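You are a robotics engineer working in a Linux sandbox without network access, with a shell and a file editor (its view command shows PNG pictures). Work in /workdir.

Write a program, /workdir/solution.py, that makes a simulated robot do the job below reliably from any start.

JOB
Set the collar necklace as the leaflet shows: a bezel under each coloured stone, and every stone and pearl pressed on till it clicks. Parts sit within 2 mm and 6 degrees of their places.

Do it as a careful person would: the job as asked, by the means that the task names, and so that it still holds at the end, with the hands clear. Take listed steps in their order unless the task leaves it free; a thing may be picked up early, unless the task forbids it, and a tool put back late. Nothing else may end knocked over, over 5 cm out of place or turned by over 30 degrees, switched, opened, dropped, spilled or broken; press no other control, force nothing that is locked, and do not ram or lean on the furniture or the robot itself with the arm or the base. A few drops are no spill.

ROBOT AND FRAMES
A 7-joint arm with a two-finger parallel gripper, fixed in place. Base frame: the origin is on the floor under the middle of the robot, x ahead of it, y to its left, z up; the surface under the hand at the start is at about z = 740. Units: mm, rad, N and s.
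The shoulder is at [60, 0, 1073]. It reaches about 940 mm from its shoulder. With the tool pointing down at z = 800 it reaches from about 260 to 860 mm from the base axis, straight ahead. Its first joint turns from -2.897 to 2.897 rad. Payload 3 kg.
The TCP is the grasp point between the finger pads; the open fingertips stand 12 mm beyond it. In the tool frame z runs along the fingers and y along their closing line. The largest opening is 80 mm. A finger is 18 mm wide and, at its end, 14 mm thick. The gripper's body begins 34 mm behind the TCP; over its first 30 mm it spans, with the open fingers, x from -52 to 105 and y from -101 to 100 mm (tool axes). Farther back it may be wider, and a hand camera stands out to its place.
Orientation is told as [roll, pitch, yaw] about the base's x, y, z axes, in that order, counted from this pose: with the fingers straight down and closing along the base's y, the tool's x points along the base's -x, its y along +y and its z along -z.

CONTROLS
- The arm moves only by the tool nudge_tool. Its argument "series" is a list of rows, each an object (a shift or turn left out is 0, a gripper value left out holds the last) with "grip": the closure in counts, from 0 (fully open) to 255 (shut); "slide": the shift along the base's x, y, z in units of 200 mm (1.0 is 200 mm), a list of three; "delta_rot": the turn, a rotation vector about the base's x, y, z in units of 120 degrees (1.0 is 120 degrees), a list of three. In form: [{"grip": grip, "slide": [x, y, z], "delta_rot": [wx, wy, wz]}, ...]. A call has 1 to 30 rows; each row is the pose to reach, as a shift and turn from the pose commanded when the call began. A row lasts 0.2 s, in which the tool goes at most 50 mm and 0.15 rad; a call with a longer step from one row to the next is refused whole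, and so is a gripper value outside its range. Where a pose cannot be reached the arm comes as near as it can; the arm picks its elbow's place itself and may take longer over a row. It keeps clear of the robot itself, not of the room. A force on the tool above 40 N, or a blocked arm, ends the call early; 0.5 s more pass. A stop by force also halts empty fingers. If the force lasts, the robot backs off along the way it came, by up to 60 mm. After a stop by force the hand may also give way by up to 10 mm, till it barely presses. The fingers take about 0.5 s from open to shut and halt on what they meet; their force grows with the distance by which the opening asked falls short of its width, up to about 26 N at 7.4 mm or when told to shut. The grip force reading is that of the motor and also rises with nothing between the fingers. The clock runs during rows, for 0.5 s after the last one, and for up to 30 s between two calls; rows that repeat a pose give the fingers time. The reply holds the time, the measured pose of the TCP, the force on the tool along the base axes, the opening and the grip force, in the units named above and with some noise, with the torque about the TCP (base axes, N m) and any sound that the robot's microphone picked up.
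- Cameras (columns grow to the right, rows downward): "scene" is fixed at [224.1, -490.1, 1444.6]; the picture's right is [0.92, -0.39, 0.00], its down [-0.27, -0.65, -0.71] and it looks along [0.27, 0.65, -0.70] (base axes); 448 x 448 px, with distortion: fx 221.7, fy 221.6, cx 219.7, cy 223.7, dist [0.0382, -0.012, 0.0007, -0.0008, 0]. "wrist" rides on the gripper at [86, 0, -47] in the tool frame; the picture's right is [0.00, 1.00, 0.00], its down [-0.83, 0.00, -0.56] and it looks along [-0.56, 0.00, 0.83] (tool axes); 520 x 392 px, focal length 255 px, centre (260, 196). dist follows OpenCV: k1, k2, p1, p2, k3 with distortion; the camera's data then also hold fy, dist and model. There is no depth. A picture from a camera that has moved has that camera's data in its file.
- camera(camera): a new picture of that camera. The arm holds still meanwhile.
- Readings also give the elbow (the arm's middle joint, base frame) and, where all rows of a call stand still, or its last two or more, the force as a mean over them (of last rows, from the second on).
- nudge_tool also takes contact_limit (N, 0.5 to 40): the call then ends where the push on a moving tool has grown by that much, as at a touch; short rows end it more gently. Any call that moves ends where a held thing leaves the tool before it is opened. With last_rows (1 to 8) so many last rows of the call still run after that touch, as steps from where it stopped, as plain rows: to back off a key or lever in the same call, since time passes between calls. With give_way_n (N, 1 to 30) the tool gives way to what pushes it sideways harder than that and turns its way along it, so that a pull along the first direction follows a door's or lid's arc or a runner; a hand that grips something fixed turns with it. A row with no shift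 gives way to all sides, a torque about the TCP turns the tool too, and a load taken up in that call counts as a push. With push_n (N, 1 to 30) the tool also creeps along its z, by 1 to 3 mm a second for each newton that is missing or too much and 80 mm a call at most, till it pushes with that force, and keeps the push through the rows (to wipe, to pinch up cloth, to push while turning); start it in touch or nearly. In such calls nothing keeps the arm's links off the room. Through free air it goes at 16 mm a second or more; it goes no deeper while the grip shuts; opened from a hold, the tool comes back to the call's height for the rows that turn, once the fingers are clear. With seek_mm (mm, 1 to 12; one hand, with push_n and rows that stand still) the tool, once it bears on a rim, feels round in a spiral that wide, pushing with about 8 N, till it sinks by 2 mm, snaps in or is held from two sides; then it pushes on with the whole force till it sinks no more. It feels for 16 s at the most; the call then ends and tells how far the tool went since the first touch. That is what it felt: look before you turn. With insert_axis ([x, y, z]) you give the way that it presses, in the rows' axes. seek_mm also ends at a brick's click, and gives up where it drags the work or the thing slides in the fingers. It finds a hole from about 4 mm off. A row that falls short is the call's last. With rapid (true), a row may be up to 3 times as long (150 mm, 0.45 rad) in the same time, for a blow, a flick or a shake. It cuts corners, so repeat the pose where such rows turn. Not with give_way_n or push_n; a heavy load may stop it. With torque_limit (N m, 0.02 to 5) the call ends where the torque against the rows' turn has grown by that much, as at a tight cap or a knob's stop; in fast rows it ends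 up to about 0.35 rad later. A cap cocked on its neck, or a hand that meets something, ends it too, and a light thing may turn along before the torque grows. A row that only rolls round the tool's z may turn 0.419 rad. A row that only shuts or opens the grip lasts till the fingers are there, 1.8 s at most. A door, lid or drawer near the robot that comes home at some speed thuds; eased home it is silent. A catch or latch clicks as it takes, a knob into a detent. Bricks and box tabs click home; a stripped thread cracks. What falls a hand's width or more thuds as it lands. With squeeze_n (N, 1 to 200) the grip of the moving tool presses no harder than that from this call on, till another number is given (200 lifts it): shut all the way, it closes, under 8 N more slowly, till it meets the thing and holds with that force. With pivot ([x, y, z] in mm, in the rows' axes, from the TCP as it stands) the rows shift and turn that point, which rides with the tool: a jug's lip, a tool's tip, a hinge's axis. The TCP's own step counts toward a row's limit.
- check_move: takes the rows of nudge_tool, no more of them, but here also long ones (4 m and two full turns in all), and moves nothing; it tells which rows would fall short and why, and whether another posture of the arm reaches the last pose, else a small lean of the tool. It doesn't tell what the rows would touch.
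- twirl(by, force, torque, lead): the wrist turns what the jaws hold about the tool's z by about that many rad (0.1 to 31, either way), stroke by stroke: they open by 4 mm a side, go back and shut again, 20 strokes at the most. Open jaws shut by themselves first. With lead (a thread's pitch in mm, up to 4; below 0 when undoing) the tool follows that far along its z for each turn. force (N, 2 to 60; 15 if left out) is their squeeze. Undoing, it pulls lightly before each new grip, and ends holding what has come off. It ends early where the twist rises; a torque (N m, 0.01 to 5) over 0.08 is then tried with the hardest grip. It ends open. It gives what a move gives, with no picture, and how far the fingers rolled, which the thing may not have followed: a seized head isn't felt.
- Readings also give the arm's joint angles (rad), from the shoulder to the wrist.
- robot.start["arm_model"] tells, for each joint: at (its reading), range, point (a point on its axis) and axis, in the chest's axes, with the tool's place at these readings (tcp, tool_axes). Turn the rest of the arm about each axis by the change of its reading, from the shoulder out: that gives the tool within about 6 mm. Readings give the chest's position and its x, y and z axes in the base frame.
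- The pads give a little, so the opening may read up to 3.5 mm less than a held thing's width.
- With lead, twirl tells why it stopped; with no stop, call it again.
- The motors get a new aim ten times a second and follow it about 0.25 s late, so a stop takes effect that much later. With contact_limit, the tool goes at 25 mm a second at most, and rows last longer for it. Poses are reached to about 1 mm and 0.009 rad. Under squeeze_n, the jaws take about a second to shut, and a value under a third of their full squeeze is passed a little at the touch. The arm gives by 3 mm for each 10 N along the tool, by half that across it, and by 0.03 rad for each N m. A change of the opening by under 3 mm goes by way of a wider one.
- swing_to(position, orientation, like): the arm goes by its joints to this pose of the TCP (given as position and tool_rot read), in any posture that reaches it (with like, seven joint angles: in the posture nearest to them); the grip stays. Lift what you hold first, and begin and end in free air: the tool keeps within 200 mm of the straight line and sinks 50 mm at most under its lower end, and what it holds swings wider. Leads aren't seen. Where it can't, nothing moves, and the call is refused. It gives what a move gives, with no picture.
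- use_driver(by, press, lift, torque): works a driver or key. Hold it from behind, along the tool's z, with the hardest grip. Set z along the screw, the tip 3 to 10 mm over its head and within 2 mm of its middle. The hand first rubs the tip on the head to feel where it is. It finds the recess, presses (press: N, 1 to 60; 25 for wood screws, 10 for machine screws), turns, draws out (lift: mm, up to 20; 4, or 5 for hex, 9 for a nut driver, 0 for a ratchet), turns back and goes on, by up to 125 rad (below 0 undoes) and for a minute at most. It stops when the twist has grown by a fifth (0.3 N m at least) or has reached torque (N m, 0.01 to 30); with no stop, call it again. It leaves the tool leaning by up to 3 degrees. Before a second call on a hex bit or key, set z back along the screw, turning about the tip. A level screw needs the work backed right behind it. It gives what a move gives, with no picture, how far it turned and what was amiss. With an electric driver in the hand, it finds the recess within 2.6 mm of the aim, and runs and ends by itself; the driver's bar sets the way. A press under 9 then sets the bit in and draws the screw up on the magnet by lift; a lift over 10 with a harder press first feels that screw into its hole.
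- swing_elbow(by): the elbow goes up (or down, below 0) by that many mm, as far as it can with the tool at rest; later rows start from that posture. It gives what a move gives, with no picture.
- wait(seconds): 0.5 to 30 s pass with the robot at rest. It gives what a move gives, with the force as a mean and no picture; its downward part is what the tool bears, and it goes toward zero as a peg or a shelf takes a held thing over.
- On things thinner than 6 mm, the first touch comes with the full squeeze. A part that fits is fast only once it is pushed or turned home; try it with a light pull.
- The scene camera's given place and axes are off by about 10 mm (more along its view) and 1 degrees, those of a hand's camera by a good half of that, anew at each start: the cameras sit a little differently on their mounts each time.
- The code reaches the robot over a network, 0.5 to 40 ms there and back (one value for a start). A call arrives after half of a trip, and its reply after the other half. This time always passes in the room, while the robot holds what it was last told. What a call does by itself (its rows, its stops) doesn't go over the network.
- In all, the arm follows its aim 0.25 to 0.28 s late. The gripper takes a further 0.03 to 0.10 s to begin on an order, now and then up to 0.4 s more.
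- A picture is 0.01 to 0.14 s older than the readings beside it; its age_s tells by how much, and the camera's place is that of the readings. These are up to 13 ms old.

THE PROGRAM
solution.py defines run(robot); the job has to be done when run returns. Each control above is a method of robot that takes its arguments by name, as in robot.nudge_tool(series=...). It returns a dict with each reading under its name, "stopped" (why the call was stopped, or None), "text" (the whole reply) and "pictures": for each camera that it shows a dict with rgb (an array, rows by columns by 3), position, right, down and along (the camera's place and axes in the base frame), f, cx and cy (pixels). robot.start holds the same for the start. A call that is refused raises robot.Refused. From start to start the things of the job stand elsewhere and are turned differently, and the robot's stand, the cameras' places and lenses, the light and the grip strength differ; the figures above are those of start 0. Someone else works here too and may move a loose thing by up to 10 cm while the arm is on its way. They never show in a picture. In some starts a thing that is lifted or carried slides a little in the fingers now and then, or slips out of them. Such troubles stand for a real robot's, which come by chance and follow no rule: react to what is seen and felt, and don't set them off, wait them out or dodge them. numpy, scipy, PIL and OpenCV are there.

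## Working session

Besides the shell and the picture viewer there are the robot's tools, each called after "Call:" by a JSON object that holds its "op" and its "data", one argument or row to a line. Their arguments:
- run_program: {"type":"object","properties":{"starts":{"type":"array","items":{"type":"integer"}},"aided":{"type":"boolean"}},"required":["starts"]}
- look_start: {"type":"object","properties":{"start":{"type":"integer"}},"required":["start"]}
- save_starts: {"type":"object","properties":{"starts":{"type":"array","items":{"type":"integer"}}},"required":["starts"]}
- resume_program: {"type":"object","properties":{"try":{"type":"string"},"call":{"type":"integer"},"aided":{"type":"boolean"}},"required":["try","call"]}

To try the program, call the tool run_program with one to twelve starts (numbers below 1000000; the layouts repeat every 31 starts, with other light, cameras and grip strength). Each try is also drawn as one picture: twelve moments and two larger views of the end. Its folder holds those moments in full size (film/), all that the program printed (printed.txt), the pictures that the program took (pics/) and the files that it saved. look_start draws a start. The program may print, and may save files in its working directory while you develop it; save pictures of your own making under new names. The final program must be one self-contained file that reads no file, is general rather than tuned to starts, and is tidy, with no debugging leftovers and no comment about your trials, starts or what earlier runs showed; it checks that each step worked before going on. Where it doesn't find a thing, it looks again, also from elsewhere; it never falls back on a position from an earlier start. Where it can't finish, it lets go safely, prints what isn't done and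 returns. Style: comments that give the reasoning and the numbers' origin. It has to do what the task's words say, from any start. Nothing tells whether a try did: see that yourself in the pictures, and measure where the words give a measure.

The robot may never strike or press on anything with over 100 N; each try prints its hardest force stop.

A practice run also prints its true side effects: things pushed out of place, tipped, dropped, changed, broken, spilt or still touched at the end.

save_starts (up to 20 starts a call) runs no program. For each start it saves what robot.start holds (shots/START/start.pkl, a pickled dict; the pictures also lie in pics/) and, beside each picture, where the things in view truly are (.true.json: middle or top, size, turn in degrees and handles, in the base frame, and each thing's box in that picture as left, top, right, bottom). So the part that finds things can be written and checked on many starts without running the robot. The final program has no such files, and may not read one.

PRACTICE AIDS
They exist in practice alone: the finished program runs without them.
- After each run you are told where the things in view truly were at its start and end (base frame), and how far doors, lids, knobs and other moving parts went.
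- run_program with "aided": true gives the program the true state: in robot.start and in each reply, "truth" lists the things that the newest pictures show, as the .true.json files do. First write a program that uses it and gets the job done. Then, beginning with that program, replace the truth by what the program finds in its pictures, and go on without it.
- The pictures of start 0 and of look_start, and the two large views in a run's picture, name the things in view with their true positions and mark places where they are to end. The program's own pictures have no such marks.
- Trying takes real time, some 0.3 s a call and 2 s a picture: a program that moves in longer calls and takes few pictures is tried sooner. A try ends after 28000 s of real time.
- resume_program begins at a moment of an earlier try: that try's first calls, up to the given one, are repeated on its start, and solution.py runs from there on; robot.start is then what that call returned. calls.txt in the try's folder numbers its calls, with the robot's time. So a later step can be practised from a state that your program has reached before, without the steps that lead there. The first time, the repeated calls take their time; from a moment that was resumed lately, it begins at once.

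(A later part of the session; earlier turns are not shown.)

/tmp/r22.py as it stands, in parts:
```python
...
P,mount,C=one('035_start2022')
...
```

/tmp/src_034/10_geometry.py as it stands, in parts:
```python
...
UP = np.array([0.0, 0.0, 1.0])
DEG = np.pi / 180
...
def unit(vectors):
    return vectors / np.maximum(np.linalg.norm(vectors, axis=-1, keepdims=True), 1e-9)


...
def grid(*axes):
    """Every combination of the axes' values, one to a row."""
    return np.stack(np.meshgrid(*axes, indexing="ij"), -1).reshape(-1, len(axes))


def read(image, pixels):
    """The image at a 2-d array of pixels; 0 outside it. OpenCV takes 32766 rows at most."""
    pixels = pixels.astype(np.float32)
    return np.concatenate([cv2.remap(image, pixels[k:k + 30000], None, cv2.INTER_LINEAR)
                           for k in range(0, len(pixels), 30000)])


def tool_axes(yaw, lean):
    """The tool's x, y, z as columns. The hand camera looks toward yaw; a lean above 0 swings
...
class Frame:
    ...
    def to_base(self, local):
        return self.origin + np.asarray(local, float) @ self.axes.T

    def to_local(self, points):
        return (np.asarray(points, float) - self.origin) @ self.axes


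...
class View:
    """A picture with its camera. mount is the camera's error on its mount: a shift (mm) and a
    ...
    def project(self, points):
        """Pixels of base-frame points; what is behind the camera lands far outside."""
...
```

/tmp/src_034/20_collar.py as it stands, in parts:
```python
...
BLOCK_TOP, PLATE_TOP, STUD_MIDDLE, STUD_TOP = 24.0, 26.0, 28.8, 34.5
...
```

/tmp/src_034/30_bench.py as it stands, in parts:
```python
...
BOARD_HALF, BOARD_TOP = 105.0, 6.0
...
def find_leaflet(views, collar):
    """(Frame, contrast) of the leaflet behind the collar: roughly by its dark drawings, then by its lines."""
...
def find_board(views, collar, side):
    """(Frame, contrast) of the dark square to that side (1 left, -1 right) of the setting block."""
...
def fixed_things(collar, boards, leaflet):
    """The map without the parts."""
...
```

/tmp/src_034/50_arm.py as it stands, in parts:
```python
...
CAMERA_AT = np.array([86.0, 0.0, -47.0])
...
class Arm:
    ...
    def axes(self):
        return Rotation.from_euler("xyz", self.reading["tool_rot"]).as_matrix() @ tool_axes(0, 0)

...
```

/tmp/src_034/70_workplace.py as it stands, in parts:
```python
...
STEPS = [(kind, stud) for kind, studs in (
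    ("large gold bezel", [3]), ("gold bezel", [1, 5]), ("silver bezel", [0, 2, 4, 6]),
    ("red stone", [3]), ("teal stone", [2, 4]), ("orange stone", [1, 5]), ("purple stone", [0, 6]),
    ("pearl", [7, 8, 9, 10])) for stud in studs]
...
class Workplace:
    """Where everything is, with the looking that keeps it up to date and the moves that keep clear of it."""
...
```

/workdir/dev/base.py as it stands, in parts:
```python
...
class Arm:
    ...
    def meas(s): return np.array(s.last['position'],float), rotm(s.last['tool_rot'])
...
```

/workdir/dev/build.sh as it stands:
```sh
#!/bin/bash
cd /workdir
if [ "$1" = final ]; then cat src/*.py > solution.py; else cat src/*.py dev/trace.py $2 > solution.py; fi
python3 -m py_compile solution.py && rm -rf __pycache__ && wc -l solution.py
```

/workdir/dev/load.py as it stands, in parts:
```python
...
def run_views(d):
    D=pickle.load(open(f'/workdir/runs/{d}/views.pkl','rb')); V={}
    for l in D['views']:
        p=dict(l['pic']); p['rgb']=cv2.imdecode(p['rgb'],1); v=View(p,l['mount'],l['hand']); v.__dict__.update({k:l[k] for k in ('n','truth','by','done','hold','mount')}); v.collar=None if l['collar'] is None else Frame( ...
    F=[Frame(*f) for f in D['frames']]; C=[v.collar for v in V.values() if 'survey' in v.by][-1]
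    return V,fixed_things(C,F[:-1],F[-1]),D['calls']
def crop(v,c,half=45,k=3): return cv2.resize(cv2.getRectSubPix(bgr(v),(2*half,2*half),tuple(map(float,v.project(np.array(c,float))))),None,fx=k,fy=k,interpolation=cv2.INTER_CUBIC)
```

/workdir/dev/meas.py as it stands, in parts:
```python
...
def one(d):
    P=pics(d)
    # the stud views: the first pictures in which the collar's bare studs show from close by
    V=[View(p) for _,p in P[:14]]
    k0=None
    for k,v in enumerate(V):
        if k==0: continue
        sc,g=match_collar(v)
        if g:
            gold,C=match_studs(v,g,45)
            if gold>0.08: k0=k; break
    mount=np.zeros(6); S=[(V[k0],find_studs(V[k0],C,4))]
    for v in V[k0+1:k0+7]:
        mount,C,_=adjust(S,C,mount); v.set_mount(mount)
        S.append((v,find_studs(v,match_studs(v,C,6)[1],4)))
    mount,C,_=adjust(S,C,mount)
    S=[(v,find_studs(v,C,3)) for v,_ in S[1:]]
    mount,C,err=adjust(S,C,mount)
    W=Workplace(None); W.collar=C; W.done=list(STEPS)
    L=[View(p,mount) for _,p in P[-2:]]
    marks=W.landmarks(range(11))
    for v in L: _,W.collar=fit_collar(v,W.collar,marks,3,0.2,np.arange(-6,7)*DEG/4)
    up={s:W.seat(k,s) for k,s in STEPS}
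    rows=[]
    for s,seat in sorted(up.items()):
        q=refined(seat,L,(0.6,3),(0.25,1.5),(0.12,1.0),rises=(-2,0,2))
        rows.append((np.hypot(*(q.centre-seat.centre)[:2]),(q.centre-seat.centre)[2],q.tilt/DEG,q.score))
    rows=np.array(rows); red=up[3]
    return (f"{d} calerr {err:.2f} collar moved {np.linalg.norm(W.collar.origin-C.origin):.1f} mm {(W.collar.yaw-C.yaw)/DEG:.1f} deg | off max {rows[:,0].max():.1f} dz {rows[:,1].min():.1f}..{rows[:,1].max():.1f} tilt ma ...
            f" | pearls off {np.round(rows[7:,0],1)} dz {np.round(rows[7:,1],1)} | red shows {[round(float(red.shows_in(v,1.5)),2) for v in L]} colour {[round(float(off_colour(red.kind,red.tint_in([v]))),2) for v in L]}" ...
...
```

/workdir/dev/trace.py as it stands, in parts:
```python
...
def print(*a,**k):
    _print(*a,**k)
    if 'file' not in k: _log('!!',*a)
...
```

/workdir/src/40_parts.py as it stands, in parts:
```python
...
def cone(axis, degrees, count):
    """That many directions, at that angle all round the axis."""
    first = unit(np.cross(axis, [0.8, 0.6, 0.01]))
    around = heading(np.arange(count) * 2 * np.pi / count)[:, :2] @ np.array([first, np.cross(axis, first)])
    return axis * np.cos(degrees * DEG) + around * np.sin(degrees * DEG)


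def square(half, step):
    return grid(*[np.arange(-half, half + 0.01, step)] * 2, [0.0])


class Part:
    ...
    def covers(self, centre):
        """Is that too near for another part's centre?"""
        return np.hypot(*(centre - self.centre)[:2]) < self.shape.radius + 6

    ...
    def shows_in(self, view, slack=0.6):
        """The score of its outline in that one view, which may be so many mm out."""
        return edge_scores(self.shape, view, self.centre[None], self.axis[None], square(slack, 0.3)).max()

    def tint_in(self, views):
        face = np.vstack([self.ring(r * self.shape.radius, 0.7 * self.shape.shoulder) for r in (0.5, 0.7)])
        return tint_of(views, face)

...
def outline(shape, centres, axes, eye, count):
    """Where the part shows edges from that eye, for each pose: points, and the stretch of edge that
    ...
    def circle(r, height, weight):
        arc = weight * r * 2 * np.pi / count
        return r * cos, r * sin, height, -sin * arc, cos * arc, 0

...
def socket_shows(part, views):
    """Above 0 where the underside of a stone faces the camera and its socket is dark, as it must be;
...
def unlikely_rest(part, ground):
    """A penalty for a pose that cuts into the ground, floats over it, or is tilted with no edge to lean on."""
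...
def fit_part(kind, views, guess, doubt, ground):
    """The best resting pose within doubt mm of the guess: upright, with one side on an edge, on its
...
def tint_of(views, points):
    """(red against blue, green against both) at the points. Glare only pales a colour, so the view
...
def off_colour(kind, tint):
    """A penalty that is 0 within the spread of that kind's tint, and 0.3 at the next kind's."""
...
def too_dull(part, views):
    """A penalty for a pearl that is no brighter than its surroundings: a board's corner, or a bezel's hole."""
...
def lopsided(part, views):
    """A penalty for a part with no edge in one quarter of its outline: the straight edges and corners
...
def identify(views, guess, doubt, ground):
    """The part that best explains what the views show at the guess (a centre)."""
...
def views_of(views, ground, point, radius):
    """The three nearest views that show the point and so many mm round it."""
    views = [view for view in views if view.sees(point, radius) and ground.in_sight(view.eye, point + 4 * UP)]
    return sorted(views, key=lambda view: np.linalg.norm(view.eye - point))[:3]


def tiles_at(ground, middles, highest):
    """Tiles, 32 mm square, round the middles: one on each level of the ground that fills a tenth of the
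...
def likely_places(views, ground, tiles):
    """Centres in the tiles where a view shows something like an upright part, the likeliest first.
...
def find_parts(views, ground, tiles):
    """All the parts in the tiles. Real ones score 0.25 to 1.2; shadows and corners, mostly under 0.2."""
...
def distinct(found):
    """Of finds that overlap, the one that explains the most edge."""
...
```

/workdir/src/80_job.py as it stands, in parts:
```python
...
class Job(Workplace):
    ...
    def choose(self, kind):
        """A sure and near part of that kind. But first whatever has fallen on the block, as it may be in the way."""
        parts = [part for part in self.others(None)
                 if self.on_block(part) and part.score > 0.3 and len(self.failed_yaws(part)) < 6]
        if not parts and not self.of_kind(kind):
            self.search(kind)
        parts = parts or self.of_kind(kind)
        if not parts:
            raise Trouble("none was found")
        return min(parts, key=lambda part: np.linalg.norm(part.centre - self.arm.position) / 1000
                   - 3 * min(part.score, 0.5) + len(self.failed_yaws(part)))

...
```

View /workdir/view/a.png

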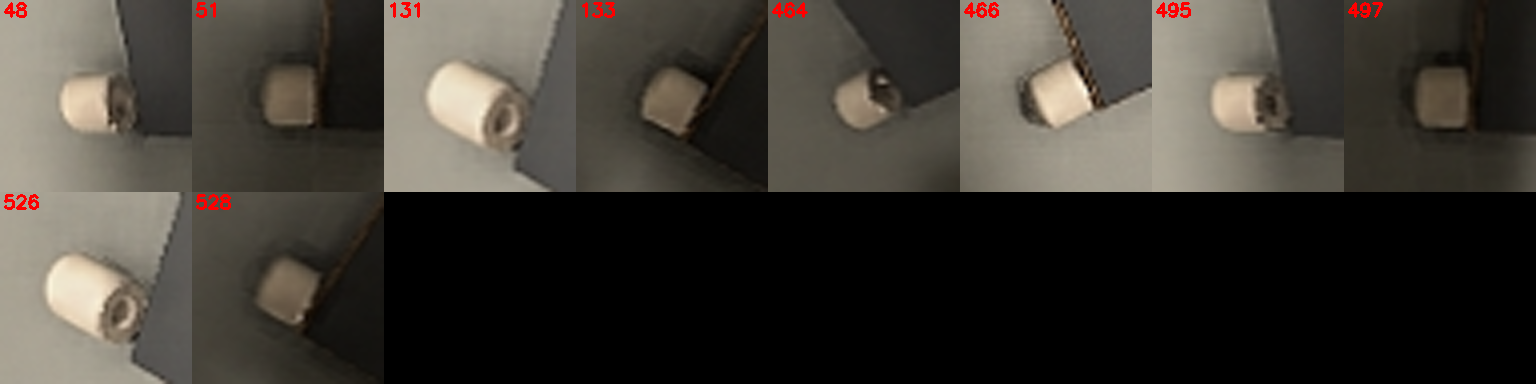

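```bash
cd /workdir && cat > /tmp/r22b.py <<'E'
s=open('/tmp/r22.py').read()
exec(s[:s.index("T=[]")])
whole=C.to_base(grid(np.arange(-192, 200, 32), np.arange(-592, 593, 32), [0]))
near=whole[np.hypot(*(whole-c)[:,:2].T)<50]
for lo,hi in ((30,56),(112,138),(445,472),(476,503),(508,533)):
    W=[v for v in V if lo<=v.n<=hi and v.eye[2]<1050]
    tiles=tiles_at(G,near,PLATE_TOP+10)
    print('survey',[v.n for v in W][-4:])
    for pl in likely_places(W,G,tiles):
        if np.hypot(*(pl-c)[:2])<30:
            nr=views_of(W,G,pl,12); r=identify(nr,pl,6,G)
            print('   place',(pl-c).round(1),[v.n for v in nr],'->',r.kind,(r.centre-c).round(1),'tilt %.0f sc %.2f'%(r.tilt/DEG,r.score))
E
python /tmp/r22b.py
```

```text
local [  63.96961157 -386.78838253    6.54128924]
survey [48, 51, 53, 55]
   place [-0.7  0.5 -0. ] [51, 48, 53] -> pearl [-1.5  1.5  1.3] tilt 99 sc 0.34
   place [-14.5  14.1   2.5] [51, 48, 53] -> silver bezel [-15.6  13.5   3.8] tilt 4 sc -0.15
survey [131, 133, 135, 137]
   place [ 0.6  1.1 -0. ] [133, 131, 137] -> pearl [0.8 1.5 0.3] tilt 2 sc 0.04
survey [464, 466, 468, 470]
   place [ 0.7  1.4 -0. ] [466, 464, 470] -> pearl [-1.2  2.4  0.8] tilt 90 sc -0.15
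survey [495, 497, 499, 501]
   place [ 0.5  1.3 -0. ] [497, 495, 499] -> pearl [-1.5  2.   0.9] tilt 91 sc 0.18
survey [526, 528, 530, 532]
   place [-0.4  1.7 -0. ] [528, 526, 530] -> pearl [0.9 1.8 0.8] tilt 90 sc 0.10
```

```bash
cd /workdir && cat > /tmp/r22c.py <<'E'
s=open('/tmp/r22.py').read()
exec(s[:s.index("T=[]")])
N={v.n:v for v in V}
T=[]
for ns in ([51,48,53],[133,131,137],[466,464,470],[497,495,499],[528,526,530]):
    for sub in (ns,ns[:2]):
        W=[N[n] for n in sub]
        tint=tint_of(W,c+np.vstack([r*cone(UP,90,12) for r in (6.5,8)]))
        r=fit_part('pearl',W,c,6,G)
        print(sub,'dist',[int(np.linalg.norm(v.eye-c)) for v in W],'fit %.2f tilt %.0f'%(r.score,r.tilt/DEG),(r.centre-c).round(1),'per view',[round(float(r.shows_in(v,0)),2) for v in W],'slack',[round(float(r.shows_in(v,2.4)),2) for v in W],
          'rest %.2f sock %.2f col %.2f dull %.2f lop %.2f'%(unlikely_rest(r,G),socket_shows(r,W),off_colour('pearl',r.tint_in(W)),too_dull(r,W),lopsided(r,W)))
    for n in ns:
        v=N[n]; im=crop(v,c,24,4)
        pts,runs=outline(r.shape,r.centre[None],r.axis[None],v.eye,48)
        for p,q in zip((v.project(pts[0])-v.project(c)+24)*4,runs[0]):
            if np.abs(q).sum()>1e-3: cv2.circle(im,tuple(int(x) for x in p),1,(0,255,0),-1)
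        cv2.putText(im,str(n),(3,16),0,0.6,(0,0,255),2); T.append(im)
while len(T)%9: T.append(T[0]*0)
cv2.imwrite('/workdir/view/a.png',np.vstack([np.hstack(T[i:i+9]) for i in range(0,len(T),9)]))
E
python /tmp/r22c.py
```

```text
local [  63.96961157 -386.78838253    6.54128924]
[51, 48, 53] dist [264, 311, 334] fit 0.34 tilt 99 [-1.5  1.5  1.3] per view [0.72, 0.15, 0.36] slack [0.8, 0.48, 0.41] rest 0.00 sock 0.00 col 0.00 dull 0.00 lop 0.00
[51, 48] dist [264, 311] fit 0.40 tilt 94 [-1.4  1.6  1. ] per view [0.75, 0.15] slack [0.81, 0.45] rest 0.00 sock 0.00 col 0.00 dull 0.00 lop 0.00
[133, 131, 137] dist [263, 308, 374] fit 0.28 tilt 90 [0.8 1.3 0.8] per view [0.41, 0.34, 0.29] slack [0.71, 0.49, 0.55] rest 0.00 sock -0.05 col 0.00 dull 0.00 lop 0.19
[133, 131] dist [263, 308] fit 0.41 tilt 99 [-1.   1.7  1.3] per view [0.77, 0.18] slack [0.82, 0.46] rest 0.00 sock 0.00 col 0.00 dull 0.00 lop 0.00
[466, 464, 470] dist [259, 308, 373] fit 0.26 tilt 90 [-1.2  2.4  0.8] per view [0.45, 0.53, -0.12] slack [0.6, 0.53, 0.33] rest 0.00 sock 0.00 col 0.00 dull 0.00 lop 0.42
[466, 464] dist [259, 308] fit 0.49 tilt 90 [-0.9  2.3  0.8] per view [0.53, 0.5] slack [0.59, 0.52] rest 0.00 sock 0.00 col 0.00 dull 0.00 lop 0.54
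[497, 495, 499] dist [261, 310, 331] fit 0.41 tilt 91 [-1.4  2.1  0.8] per view [0.51, 0.29, 0.51] slack [0.84, 0.49, 0.64] rest 0.00 sock 0.00 col 0.00 dull 0.00 lop 0.27
[497, 495] dist [261, 310] fit 0.56 tilt 88 [0.5 0.5 1. ] per view [0.67, 0.47] slack [0.77, 0.67] rest 0.00 sock 0.03 col 0.00 dull 0.00 lop 0.00
[528, 526, 530] dist [261, 309, 332] fit 0.35 tilt 90 [0.9 1.7 0.8] per view [0.48, 0.51, 0.42] slack [0.76, 0.55, 0.53] rest 0.00 sock -0.10 col 0.00 dull 0.00 lop 0.28
[528, 526] dist [261, 309] fit 0.40 tilt 90 [1.1 1.7 0.8] per view [0.48, 0.53] slack [0.77, 0.55] rest 0.00 sock -0.09 col 0.00 dull 0.00 lop 0.31
```

View /workdir/view/a.png

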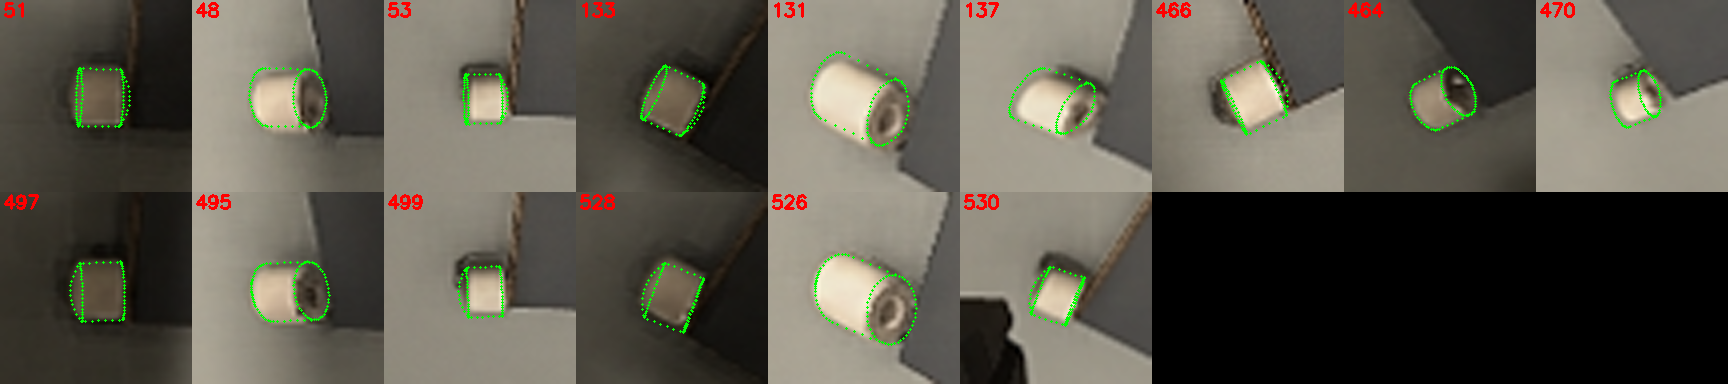

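```bash
cd /workdir && cat > dev/resurv.py <<'E'
src=open('/workdir/dev/meas.py').read()
src=src[:src.index("    W=Workplace(None)")]+"    return P,mount,C,k0\n"
exec(src)
from collections import Counter
def views(P,mount):
    V=[]
    for n,p in P:
        v=View(p,mount); v.n=n
        right,down,along=(np.array(p[k]) for k in ('right','down','along'))
        y=right; z=0.827*along-0.562*down; x=np.cross(y,z); ax=np.column_stack([x,y,z])
        v.hand=(np.array(p['position'])-ax@CAMERA_AT,ax,80); V.append(v)
    return V
def job(d):
    P,mount,C,k0=one(d); V=views(P[:k0+18],mount)
    front=[V[k0+1],V[k0+4],V[k0+7]]; S=V[k0+8:k0+17]
    leaf,_=find_leaflet(front,C)
    G=fixed_things(C,[find_board(S[:4],C,1)[0],find_board(S[5:],C,-1)[0]],leaf)
    whole=C.to_base(grid(np.arange(-192, 200, 32), np.arange(-592, 593, 32), [0]))
    W=front+S; rows=[]; found=[]; t0=time.process_time(); t1=0
    for place in likely_places(W,G,tiles_at(G,whole,BOARD_TOP+3)):
        near=views_of(W,G,place,12)
        if near and not any(p.covers(place) for p in found if p.score>0.4):
            a=identify(near,place,6,G); found.append(a); b=None
            if a.score<0.3 and len(near)>1:
                t=time.process_time(); b=identify(near[:1],place,6,G); t1+=time.process_time()-t
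            rows.append((a,b))
    def tally(parts):
        parts=[p for p in distinct([p for p in parts if p.score>0.18]) if p.foot[2]-C.origin[2]<14]
        have=Counter(p.kind for p in parts); want=Counter(k for k,_ in STEPS)
        return f"miss {dict(want-have)} extra {dict(have-want)}"
    new=[b if b and b.score>0.5 else a for a,b in rows]
    ch=[f"{a.kind[:6]} {a.score:.2f}>{b.kind[:6]} {b.score:.2f} @{C.to_local(b.centre).round().astype(int)}" for a,b in rows if b and b.score>0.5]
    return f"{d[9:]} cpu {time.process_time()-t0-t1:.0f}+{t1:.0f} OLD {tally([a for a,_ in rows])} NEW {tally(new)} {ch}".replace('miss {} ','').replace('extra {} ','')
from multiprocessing import Pool
with Pool(4) as p:
    for r in p.imap(job,sys.argv[1:]): print(r,flush=True)
E
time python dev/resurv.py $(cd runs; ls -d 034_* 035_*)
```

```text
1000 cpu 11+1 OLD NEW ['silver 0.29>silver 0.68 @[ 74 262   7]']
1003 cpu 8+0 OLD NEW []
1006 cpu 10+1 OLD NEW []
1011 cpu 11+1 OLD NEW []
1014 cpu 10+1 OLD NEW []
1016 cpu 10+1 OLD NEW []
1017 cpu 8+0 OLD NEW []
28 cpu 8+0 OLD NEW []
29 cpu 9+0 OLD NEW ['silver 0.23>silver 0.73 @[  80 -259    6]']
30 cpu 9+1 OLD NEW []
994 cpu 9+1 OLD NEW []
997 cpu 14+2 OLD extra {'silver bezel': 1} NEW extra {'silver bezel': 1} []
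2015 cpu 11+1 OLD NEW []
2016 cpu 9+0 OLD NEW []
2018 cpu 9+1 OLD NEW []
2019 cpu 10+1 OLD NEW []
2021 cpu 9+0 OLD NEW []
2022 cpu 11+1 OLD miss {'gold bezel': 1} NEW ['gold b 0.11>gold b 0.81 @[-143  220    6]']
2024 cpu 13+1 OLD miss {'purple stone': 1} NEW miss {'purple stone': 1} []
2025 cpu 10+1 OLD NEW ['red st 0.22>red st 0.56 @[-177 -134    9]']
2027 cpu 14+2 OLD NEW []
2028 cpu 11+1 OLD NEW []
2030 cpu 9+1 OLD miss {'pearl': 1} NEW miss {'pearl': 1} []
2031 cpu 12+2 OLD miss {'pearl': 1} NEW miss {'pearl': 1} []
real	2m59.222s
user	5m38.389s
sys	0m8.043s
```

```bash
cd /workdir && cp solution.py /tmp/solution_035.py && dev/build.sh
```

```text
1875 solution.py
```

Call:
{"op": "run_program", "data": {
  "starts": [2024,2018],
  "aided": true
}}

```text
start 2024: the program ran to its end; ended at 445 s after 356 calls; force stops 0; side effects: none; picture: runs/036_start2024/film.png
truly, at the start (base frame, mm): bezel middle [695.0, 203.0, 750.0], turned 54.0 degrees; bezel middle [508.0, 262.0, 750.0], turned -111.0 degrees; bezel middle [196.0, 454.0, 749.0], turned -139.0 degrees; large bezel middle [713.0, 278.0, 744.0], turned -28.0 degrees; bezel middle [546.0, 221.0, 750.0], turned -55.0 degrees; bezel middle [271.0, 724.0, 744.0], turned -94.0 degrees; bezel middle [786.0, 236.0, 744.0], turned 171.0 degrees; snap stone middle [222.0, 694.0, 755.0], turned -56.0 degrees; snap stone middle [174.0, 407.0, 749.0], turned 139.0 degrees; snap stone middle [86.0, 721.0, 749.0], turned -32.0 degrees; large snap stone middle [589.0, 76.0, 755.0], turned -60.0 degrees; snap stone middle [569.0, 286.0, 755.0], turned 34.0 degrees; snap stone middle [108.0, 531.0, 755.0], turned -26.0 degrees; snap stone middle [608.0, 329.0, 752.0], turned -130.0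 degrees; snap pearl middle [484.0, 149.0, 753.0], turned -35.0 degrees; collar necklace middle [381.0, 401.0, 769.0], turned -45.0 degrees
truly, at the end (base frame, mm): bezel middle [304.0, 382.0, 770.0], turned -28.0 degrees; bezel middle [404.0, 316.0, 770.0], turned -111.0 degrees; bezel middle [445.0, 322.0, 770.0], turned 171.0 degrees; large bezel middle [328.0, 349.0, 770.0], turned -117.0 degrees; bezel middle [363.0, 325.0, 770.0], turned 25.0 degrees; bezel middle [295.0, 424.0, 770.0], turned -94.0 degrees; bezel middle [301.0, 465.0, 770.0], turned -139.0 degrees; snap stone middle [445.0, 322.0, 778.0], turned -56.0 degrees; snap stone middle [404.0, 315.0, 778.0], turned 130.0 degrees; snap stone middle [304.0, 382.0, 778.0], turned 9.0 degrees; large snap stone middle [328.0, 348.0, 779.0], turned -61.0 degrees; snap stone middle [363.0, 324.0, 778.0], turned 4.0 degrees; snap stone middle [295.0, 423.0, 778.0], turned -15.0 degrees; snap stone middle [301.0, 464.0, 778.0], turned -131.0 degrees; snap pearl middle [370.0, 357.0, 776.0], turned -32.0 degrees; snap pearl middle [328.0, 439.0, 776.0], turned 69.0 degrees
18 of 18 parts are set.
wall 560 sim 444.6

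start 2018: the program ran to its end; ended at 651 s after 472 calls; force stops 0; side effects: none; picture: runs/036_start2018/film.png
truly, at the start (base frame, mm): bezel middle [579.0, -302.0, 744.0], turned 75.0 degrees; bezel middle [722.0, -184.0, 750.0], turned -102.0 degrees; bezel middle [619.0, 348.0, 750.0], turned -145.0 degrees; large bezel middle [595.0, -368.0, 744.0], turned -79.0 degrees; bezel middle [757.0, -127.0, 750.0], turned -154.0 degrees; bezel middle [685.0, 457.0, 747.0], turned 88.0 degrees; bezel middle [806.0, -236.0, 749.0], turned -136.0 degrees; snap stone middle [674.0, 364.0, 755.0], turned -160.0 degrees; snap stone middle [593.0, 227.0, 751.0], turned 0.0 degrees; snap stone middle [863.0, 292.0, 749.0], turned 126.0 degrees; large snap stone middle [550.0, -203.0, 749.0], turned 142.0 degrees; snap stone middle [681.0, -111.0, 755.0], turned 61.0 degrees; snap stone middle [712.0, 344.0, 755.0], turned -113.0 degrees; snap stone middle [635.0, -307.0, 755.0], turned 134.0 degrees; snap pearl middle [831.0, -330.0, 747.0], turned -156.0 degrees; snap pearl middle [785.0, 374.0, 753.0], turned 64.0 degrees
truly, at the end (base frame, mm): bezel middle [636.0, 104.0, 770.0], turned -4.0 degrees; bezel middle [660.0, -13.0, 770.0], turned -99.0 degrees; bezel middle [694.0, -37.0, 770.0], turned 167.0 degrees; large bezel middle [629.0, 63.0, 770.0], turned -168.0 degrees; bezel middle [637.0, 22.0, 770.0], turned -72.0 degrees; bezel middle [657.0, 140.0, 770.0], turned 136.0 degrees; bezel middle [690.0, 165.0, 770.0], turned -84.0 degrees; snap stone middle [694.0, -37.0, 778.0], turned -160.0 degrees; snap stone middle [660.0, -13.0, 778.0], turned 0.0 degrees; snap stone middle [635.0, 104.0, 778.0], turned 98.0 degrees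; large snap stone middle [628.0, 63.0, 779.0], turned 143.0 degrees; snap stone middle [637.0, 22.0, 778.0], turned 21.0 degrees; snap stone middle [657.0, 140.0, 778.0], turned -103.0 degrees; snap stone middle [690.0, 165.0, 778.0], turned 134.0 degrees; snap pearl middle [664.0, 40.0, 776.0], turned -155.0 degrees; snap pearl middle [663.0, 87.0, 776.0], turned 65.0 degrees
gold bezel for stud 5: the gold bezel is not where it was seen
gold bezel for stud 5: the gold bezel is not where it was seen
gold bezel for stud 5: the gold bezel is not where it was seen
gold bezel for stud 5: the gold bezel is not where it was seen
silver bezel for stud 6: it doesn't lie flat on the plate
18 of 18 parts are set.
wall 836 sim 650.6
```

```bash
cd /workdir && dev/build.sh final && cmp solution.py /tmp/solution_035.py && echo restored; grep -n -E "!!|== gold|== silver bezel 6|inspect|survey|loose" runs/036_start2018/log.txt | sed -n 1,42p | cut -c1-250
```

```text
1783 solution.py
restored
6:[  37   42.9] survey 18 cpu 11
26:[  39   54.2]   inspect [-144.3, -432.5, 5.1] 150 1 cpu 0.5 [('large gold bezel', 1.12, 0), ('purple stone', 0.54, 3)]
39:[  52   70.5] == gold bezel 1
40:[  54   74.2]   inspect [-17.7, -247.3, 10.5] 150 1 cpu 0.3 [('gold bezel', 1.27, 2), ('silver bezel', 0.88, 1)]
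58:[  72   92.8] == gold bezel 5
59:[  74   96.3]   inspect [-55.3, 392.7, 6.1] 150 1 cpu 0.4 [('gold bezel', 1.12, 15)]
68:[  84  112.2] == gold bezel 5
69:[  86  115.8]   inspect [-107.0, 415.2, 3.5] 150 1 cpu 0.3 [('large gold bezel', 0.5, 2)]
70:[  86  115.8] !! gold bezel for stud 5: the gold bezel is not where it was seen
71:[  89  118.2]   inspect [-107.0, 415.2, 0.0] 250 1 cpu 0.6 [('gold bezel', 0.64, 5), ('purple stone', 0.6, 2)]
72:[  89  118.2] == gold bezel 5
73:[  91  120.2]   inspect [-107.3, 415.4, 4.5] 150 1 cpu 0.3 [('large gold bezel', 0.5, 2)]
74:[  91  120.2] !! gold bezel for stud 5: the gold bezel is not where it was seen
75:[  94  122.6]   inspect [-107.3, 415.4, 0.0] 250 1 cpu 0.5 [('gold bezel', 0.64, 3), ('purple stone', 0.67, 1)]
76:[  94  122.6] == gold bezel 5
77:[  96  124.5]   inspect [-107.0, 415.3, 4.1] 150 1 cpu 0.3 [('large gold bezel', 0.46, 2)]
78:[  96  124.5] !! gold bezel for stud 5: the gold bezel is not where it was seen
87:[ 126  158.9] survey 16 cpu 23
104:[ 126  158.9] == gold bezel 5
105:[ 128  182.2]   inspect [-106.2, 414.5, 4.3] 150 1 cpu 0.3 [('large gold bezel', 0.47, 2)]
106:[ 128  182.2] !! gold bezel for stud 5: the gold bezel is not where it was seen
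107:[ 131  184.6]   inspect [-106.2, 414.5, 0.0] 250 1 cpu 0.5 [('gold bezel', 0.75, 4), ('purple stone', 0.65, 1)]
108:[ 131  184.6] == gold bezel 5
109:[ 133  186.5]   inspect [-106.4, 414.9, 4.3] 150 1 cpu 0.3 [('gold bezel', 0.47, 22)]
123:[ 148  206.7]   inspect [-121.3, 283.7, 10.0] 150 1 cpu 0.4 [('silver bezel', 1.24, 2), ('purple stone', 0.74, 2)]
139:[ 165  227.5]   inspect [16.5, -190.5, 9.5] 150 1 cpu 0.3 [('silver bezel', 1.38, 2)]
156:[ 183  249.4]   inspect [-160.6, -366.9, 3.5] 150 1 cpu 0.4 [('silver bezel', 1.37, 2), ('purple stone', 0.43, 3)]
171:[ 198  267.0] == silver bezel 6
172:[ 200  270.7]   inspect [66.2, -300.0, 9.2] 150 1 cpu 0.3 [('silver bezel', 0.96, 22)]
191:[ 220  312.4] !! silver bezel for stud 6: it doesn't lie flat on the plate
192:[ 223  314.6]   inspect [-48.1, 100.8, 0.0] 250 1 cpu 3.4 [('silver bezel', 0.86, 1), ('pearl', 0.8, 2), ('orange stone', 0.64, 23), ('pearl', 0.69, 6), ('silver bezel', 0.24, 26)]
193:[ 223  314.6] == silver bezel 6
194:[ 225  319.1]   inspect [-51.0, 98.9, 31.8] 150 1 cpu 0.6 [('silver bezel', 1.03, 3)]
213:[ 245  341.8]   inspect [-188.1, -268.2, 9.5] 150 1 cpu 0.3 [('red stone', 0.56, 1)]
229:[ 262  364.1]   inspect [-59.9, -173.7, 14.7] 150 1 cpu 0.4 [('teal stone', 0.65, 2)]
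244:[ 279  387.9]   inspect [121.7, 229.7, 8.5] 150 1 cpu 0.4 [('pearl', 0.78, 1), ('teal stone', 0.4, 6)]
256:[ 293  410.3]   inspect [-61.8, 252.0, 14.5] 150 1 cpu 0.4 [('orange stone', 0.79, 2), ('teal stone', 0.73, 1), ('purple stone', 0.56, 1)]
272:[ 310  431.9]   inspect [-147.2, 163.8, 11.6] 150 1 cpu 0.4 [('orange stone', 0.63, 24), ('pearl', 0.43, 3)]
285:[ 324  453.7]   inspect [-29.6, 282.0, 14.9] 150 1 cpu 0.2 [('orange stone', 0.79, 1), ('purple stone', 0.56, 1)]
298:[ 338  473.7]   inspect [-65.9, 301.1, 14.7] 150 1 cpu 0.2 [('purple stone', 0.56, 1)]
311:[ 352  492.6]   inspect [-107.0, -370.8, 14.9] 150 1 cpu 0.3 [('purple stone', 0.62, 5)]
328:[ 370  515.9]   inspect [60.0, 178.3, 12.7] 150 1 cpu 0.3 [('pearl', 0.66, 14)]
```

```bash
cd /workdir && n=$(grep -n "doesn't lie flat" runs/036_start2018/log.txt | head -1 | cut -d: -f1); sed -n "$((n-11)),$((n+20))p" runs/036_start2018/log.txt | cut -c1-215; echo; python - <<'E'
import re
a=[l.split() for l in open('/workdir/runs/035_start2024/calls.txt')]
b=[l.split() for l in open('/workdir/runs/036_start2024/calls.txt')]
print(a[0],len(a),len(b))
E
grep -E "grasp|holds" runs/036_start2024/log.txt | grep -B1 holds | grep -v -E "^--" | grep -E "lean -?([5-9]|[1-9][0-9])" | cut -c1-160
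```

```text
[ 208  283.4]   over TRUE bezel d=[0.2, 0.4, -0.0] tilt=27 z=[786.0, 810.0]
[ 209  283.4]   collar 0.42 [-0.   1.6] 0.0
[ 210  283.4]    call {'contact_limit': 4} pos [-48.7, 100.6, 50.8] F [0.7, 0.9, 0.1] w 25.9 44.0 heard None | None
[ 211  284.9]    call {'contact_limit': 4} pos [-47.8, 101.0, 51.2] F [0.8, 0.2, 0.1] w 25.9 44.2 heard None | None
[ 212  285.6]    call {'contact_limit': 4} pos [-48.0, 101.0, 51.0] F [-0.4, 0.4, -0.2] w 25.9 43.6 heard None | None
[ 213  286.4]    call {'contact_limit': 4} pos [-48.8, 100.2, 51.3] F [-0.3, -0.3, 0.5] w 25.9 44.5 heard None | None
[ 214  287.1]    call {'contact_limit': 9} pos [-48.5, 100.6, 46.5] F [0.6, -0.7, 0.9] w 25.9 44.3 heard None | stopped in row 9: CONTACT
[ 215  289.4]    call {'push_n': 10, 'seek_mm': 3, 'insert_axis': [0, 0, -1]} pos [-50.8, 101.2, 43.2] F [-3.1, -2.4, 8.7] w 26.0 43.5 heard None | None
[ 215  306.6]   pressed True off [-2.4, 0.7, 3.0] [-50.8, 101.2, 43.2] yaw 49 lean 1 TRUE bezel d=[-2.3, 1.3, 3.8] tilt=14 z=[765.0, 781.0]
[ 218  309.5]   flat False [-2.3, -1.4, 0.4] silver bezel [-50.4, 99.4, 29.8] tilt 2 sc 0.78 TRUE bezel d=[-0.0, -1.2, 0.4] tilt=0 z=[766.0, 773.0]
[ 220  312.4]   flat False [-1.8, -1.8, 0.6] silver bezel [-49.9, 99.0, 30.1] tilt 3 sc 0.72 TRUE bezel d=[-0.5, -0.9, 0.2] tilt=0 z=[766.0, 773.0]
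[ 220  312.4] !! silver bezel for stud 6: it doesn't lie flat on the plate
[ 223  314.6]   inspect [-48.1, 100.8, 0.0] 250 1 cpu 3.4 [('silver bezel', 0.86, 1), ('pearl', 0.8, 2), ('orange stone', 0.64, 23), ('pearl', 0.69, 6), ('silver bezel', 0.24, 26)]
[ 223  314.6] == silver bezel 6
[ 225  319.1]   inspect [-51.0, 98.9, 31.8] 150 1 cpu 0.6 [('silver bezel', 1.03, 3)]
[ 225  319.1]   grasp  ('[-50.3, 98.5, 40.7] yaw 45 lean 3', 8.0)
[ 227  321.9]   study silver bezel [-50.4, 98.8, 30.2] tilt 0 sc 0.83 TRUE bezel d=[-0.0, -0.6, -0.0] tilt=0 z=[766.0, 773.0] 2
[ 227  321.9]   grasp  ('[-50.4, 98.8, 40.8] yaw 45 lean 0', 8.0)
[ 229  323.8]    call {'contact_limit': 4} pos [-51.2, 99.3, 50.2] F [0.2, 0.7, 0.5] w 34.7 0.0 heard None | None
[ 230  324.5]    call {'contact_limit': 4} pos [-50.4, 98.3, 51.4] F [-0.7, -0.3, 1.1] w 34.7 0.2 heard None | None
[ 231  325.3]    call {'contact_limit': 4} pos [-50.3, 98.3, 39.9] F [0.6, 0.5, 0.3] w 34.7 0.0 heard None | None
[ 232  326.4]    call {'contact_limit': 4} pos [-51.0, 99.2, 41.3] F [0.5, -0.4, -0.5] w 34.7 0.1 heard None | None
[ 233  328.3]   holds 26.0 off [-0.2, -0.0, 11.0] axis [0.0, -0.0, -1.0] true=True
[ 234  329.9]   over TRUE bezel d=[-0.3, -0.6, 0.3] tilt=1 z=[793.0, 801.0]
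[ 235  329.9]   collar 0.23 [-1.8 -1.4] 0.0
[ 236  329.9]    call {'contact_limit': 4} pos [-48.6, 100.8, 51.4] F [-0.3, -0.6, 0.7] w 26.0 44.3 heard None | None
[ 237  331.4]    call {'contact_limit': 4} pos [-48.6, 100.7, 51.5] F [0.4, -0.7, -0.4] w 26.0 44.0 heard None | None
[ 238  332.1]    call {'contact_limit': 4} pos [-47.9, 99.9, 51.2] F [0.5, 0.1, 0.2] w 26.0 44.0 heard None | None
[ 239  332.9]    call {'contact_limit': 4} pos [-48.4, 100.8, 51.3] F [-0.4, 0.5, 0.1] w 26.0 44.4 heard None | None
[ 240  333.6]    call {'contact_limit': 9} pos [-48.1, 100.9, 41.9] F [-2.6, -1.2, 6.1] w 26.0 43.9 heard None | None
[ 240  336.2]   pressed True off [0.0, 0.1, 1.4] [-48.1, 100.9, 40.1] yaw 55 lean -0 TRUE bezel d=[-0.5, -0.3, 1.8] tilt=1 z=[767.0, 775.0]
[ 243  338.7]   flat True [0.2, 0.6, 0.4] silver bezel [-47.8, 101.4, 29.8] tilt 2 sc 0.83 TRUE bezel d=[-0.8, -0.9, 0.4] tilt=0 z=[766.0, 773.0]

['1', '1.9', 's', 'nudge_tool'] 355 356
[  89  121.2]   grasp  ('[-129.9, 167.5, 19.0] yaw 89 lean 5', 8.0)
[ 269  341.7]   grasp  ('[75.2, -211.7, 21.6] yaw 0 lean -23', 8.0)
```

```bash
cd /workdir && cat > /tmp/q.py <<'E'
s=open('/workdir/dev/resurv.py').read()
exec(s[:s.index("def job(d)")])
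T=[]
V,G,_=run_views('036_start2018')
for n in (86,89,133):
    v=V[n]; c=v.collar.to_base([-107,415,3.5]); t=min(v.truth,key=lambda t:np.linalg.norm(np.array(t['centre'])-c))
    print(n,t['name'],t['tilt'],(np.array(t['centre'])-c).round(1),'tint',tint_of([v],c+np.vstack([r*cone(UP,90,12) for r in (6.5,8)])))
    for k in ('gold bezel','large gold bezel','silver bezel'):
        r=fit_part(k,[v],c,6,G); print('    ',k,'%.2f col %.2f tilt %.0f'%(r.score,off_colour(k,r.tint_in([v])),r.tilt/DEG),(r.centre-t['centre']).round(1))
    T.append(crop(v,c,40,2))
for d,kind in (('035_start2024','purple stone'),('035_start2030','pearl'),('035_start2031','pearl')):
    P,mount,C,k0=one(d); A=views(P,mount)
    front=[A[k0+1],A[k0+4],A[k0+7]]; S=A[k0+8:k0+17]
    leaf,_=find_leaflet(front,C); G=fixed_things(C,[find_board(S[:4],C,1)[0],find_board(S[5:],C,-1)[0]],leaf)
    whole=C.to_base(grid(np.arange(-192, 200, 32), np.arange(-592, 593, 32), [0])); W=front+S
    tiles=tiles_at(G,whole,BOARD_TOP+3); places=likely_places(W,G,tiles)
    first=distinct(find_parts(W,G,tiles))
    close=[v for v in A[k0+17:] if 885<v.eye[2]<900]
    seen=[]
    for v in close:
        ray=tool_axes(0,0)[:,2]*0+v.axes@unit(np.array([0,(105-196)/255,1.])); c=v.eye+ray*(747-v.eye[2])/ray[2]
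        for p in distinct(find_parts([v],G,tiles_at(G,c+square(32,32),9))):
            if p.kind==kind and p.score>0.3 and not any(q.covers(p.centre) for q in first+seen): seen.append(p)
    for p in seen[:1]:
        near=views_of(W,G,p.centre,12); pl=min(places,key=lambda q:np.linalg.norm(q-p.centre))
        a,b=identify(near,pl,6,G),identify(near[:1],pl,6,G)
        print(d,kind,C.to_local(p.centre).round(),'tilt %.0f'%(p.tilt/DEG),'nearest place',(pl-p.centre).round(1),[int(np.linalg.norm(v.eye-p.centre)) for v in near],a.kind,'%.2f'%a.score,b.kind,'%.2f'%b.score,'at truth %.2f'%identify(near,p.centre,4,G).score)
        T+=[crop(v,p.centre,20,4) for v in near[:2]]
cv2.imwrite('/workdir/view/a.png',np.hstack(T))
E
python /tmp/q.py
```

```text
86 bezel 0 [-0.1  0.3  0.7] tint [0.32983384 0.04099557]
     gold bezel 0.53 col 0.00 tilt 19 [0.1 0.5 3.4]
     large gold bezel 0.50 col 0.00 tilt 4 [1.  0.1 0.4]
     silver bezel 0.53 col 0.35 tilt 19 [0.1 0.5 3.4]
89 bezel 0 [-0.1  0.3  0.7] tint [0.36205205 0.03535444]
     gold bezel 0.64 col 0.00 tilt 5 [-0.2  0.1  0.3]
     large gold bezel 0.24 col 0.00 tilt 24 [-3.1 -0.7  5.6]
     silver bezel 0.64 col 0.41 tilt 5 [-0.2  0.1  0.3]
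133 bezel 0 [0.3 0.3 0.7] tint [0.331981  0.0410684]
     gold bezel 0.53 col 0.00 tilt 2 [ 1.  -0.2 -0.3]
     large gold bezel 0.30 col 0.00 tilt 7 [ 0.8 -0.2  1.1]
     silver bezel 0.53 col 0.34 tilt 2 [ 1.  -0.2 -0.3]
035_start2030 pearl [-16. 212.  13.] tilt 1 nearest place [21.7 17.2  1.8] [221, 262, 294] teal stone 0.67 teal stone 0.73 at truth -0.30
035_start2031 pearl [-111. -281.   12.] tilt 170 nearest place [-30.9 -27.3  -5.9] [233, 256] pearl 0.50 pearl 0.82 at truth -0.29
```

View /workdir/view/a.png

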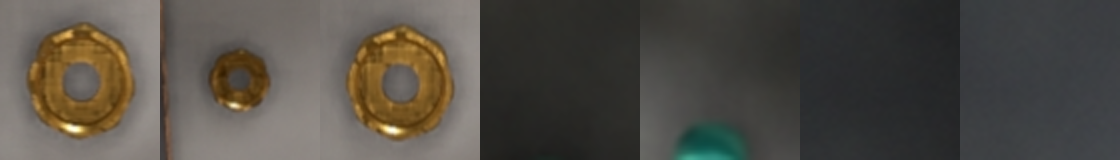

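```bash
cd /workdir && cat > /tmp/q2.py <<'E'
s=open('/workdir/dev/resurv.py').read()
exec(s[:s.index("def job(d)")])
T=[]
for d,kind in (('035_start2024','purple stone'),('035_start2030','pearl'),('035_start2031','pearl')):
    P,mount,C,k0=one(d); A=views(P,mount)
    front=[A[k0+1],A[k0+4],A[k0+7]]; S=A[k0+8:k0+17]
    leaf,_=find_leaflet(front,C); G=fixed_things(C,[find_board(S[:4],C,1)[0],find_board(S[5:],C,-1)[0]],leaf)
    whole=C.to_base(grid(np.arange(-192, 200, 32), np.arange(-592, 593, 32), [0])); W=front+S
    tiles=tiles_at(G,whole,BOARD_TOP+3); places=likely_places(W,G,tiles)
    first=distinct(find_parts(W,G,tiles))
    print(d,'overviews',[v.n for v in A if v.eye[2]>1080],'first',[(C.to_local(p.centre).round().tolist(),round(p.score,2)) for p in first if p.kind==kind])
    close=[v for v in A[k0+17:] if 880<v.eye[2]<905]
    seen=[]
    for v in close:
        ray=v.axes@unit(np.array([0,(105-196)/255,1.])); c=v.eye+ray*(747-v.eye[2])/ray[2]
        for p in distinct(find_parts([v],G,tiles_at(G,c+square(32,32),9))):
            if p.kind==kind and p.score>0.3 and not any(q.covers(p.centre) for q in [f for f in first if f.kind==kind]+seen): seen.append(p)
    for p in seen:
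        near=views_of(W,G,p.centre,12); pl=min(places,key=lambda q:np.linalg.norm(q-p.centre))
        if not near: print('  no view',C.to_local(p.centre).round()); continue
        a,b=identify(near,pl,6,G),identify(near[:1],pl,6,G)
        print('  ',C.to_local(p.centre).round(),'tilt %.0f'%(p.tilt/DEG),'nearest place',(pl-p.centre).round(1),[int(np.linalg.norm(v.eye-p.centre)) for v in near],a.kind,'%.2f'%a.score,b.kind,'%.2f'%b.score,'at truth %.2f'%identify(near,p.centre,4,G).score)
        T+=[crop(v,p.centre,20,4) for v in near[:2]]
cv2.imwrite('/workdir/view/a.png',np.hstack(T))
E
python /tmp/q2.py
```

```text
035_start2024 overviews [6, 391] first [([59.0, 319.0, 14.0], np.float64(0.59))]
035_start2030 overviews [0, 6, 438, 501] first [([75.0, 202.0, 7.0], np.float64(0.48)), ([93.0, 342.0, 7.0], np.float64(0.41)), ([55.0, 157.0, 7.0], np.float64(0.39))]
   [-16. 212.  13.] tilt 1 nearest place [21.7 17.2  1.8] [221, 262, 294] teal stone 0.67 teal stone 0.73 at truth -0.30
   [ 15. 295.  13.] tilt 2 nearest place [ 4.4 49.5 -4.3] [235, 259, 288] orange stone 0.61 orange stone 0.73 at truth -0.30
   [ -89. -158.    8.] tilt 96 nearest place [ 0.6  0.1 -1.2] [240, 241, 287] silver bezel -0.08 pearl 0.28 at truth -0.07
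   [ -89. -350.   13.] tilt 1 nearest place [40.9 33.9  2.3] [236, 266] red stone 0.50 red stone 0.56 at truth -0.32
035_start2031 overviews [0, 6, 487] first [([-142.0, 404.0, 6.0], np.float64(0.66)), ([-43.0, 295.0, 13.0], np.float64(0.5)), ([-153.0, -278.0, 7.0], np.float64(0.5))]
   [-111. -281.   12.] tilt 170 nearest place [-30.9 -27.3  -5.9] [233, 256] pearl 0.50 pearl 0.82 at truth -0.29
   [ 76. 346.   8.] tilt 95 nearest place [ 3.2  0.5 -1.2] [278, 278, 328] pearl 0.00 pearl 0.34 at truth 0.04
   [-103.  266.   14.] tilt 94 nearest place [-36.5 -30.1  -5.1] [233, 262] silver bezel -0.19 silver bezel -0.09 at truth -0.32
```

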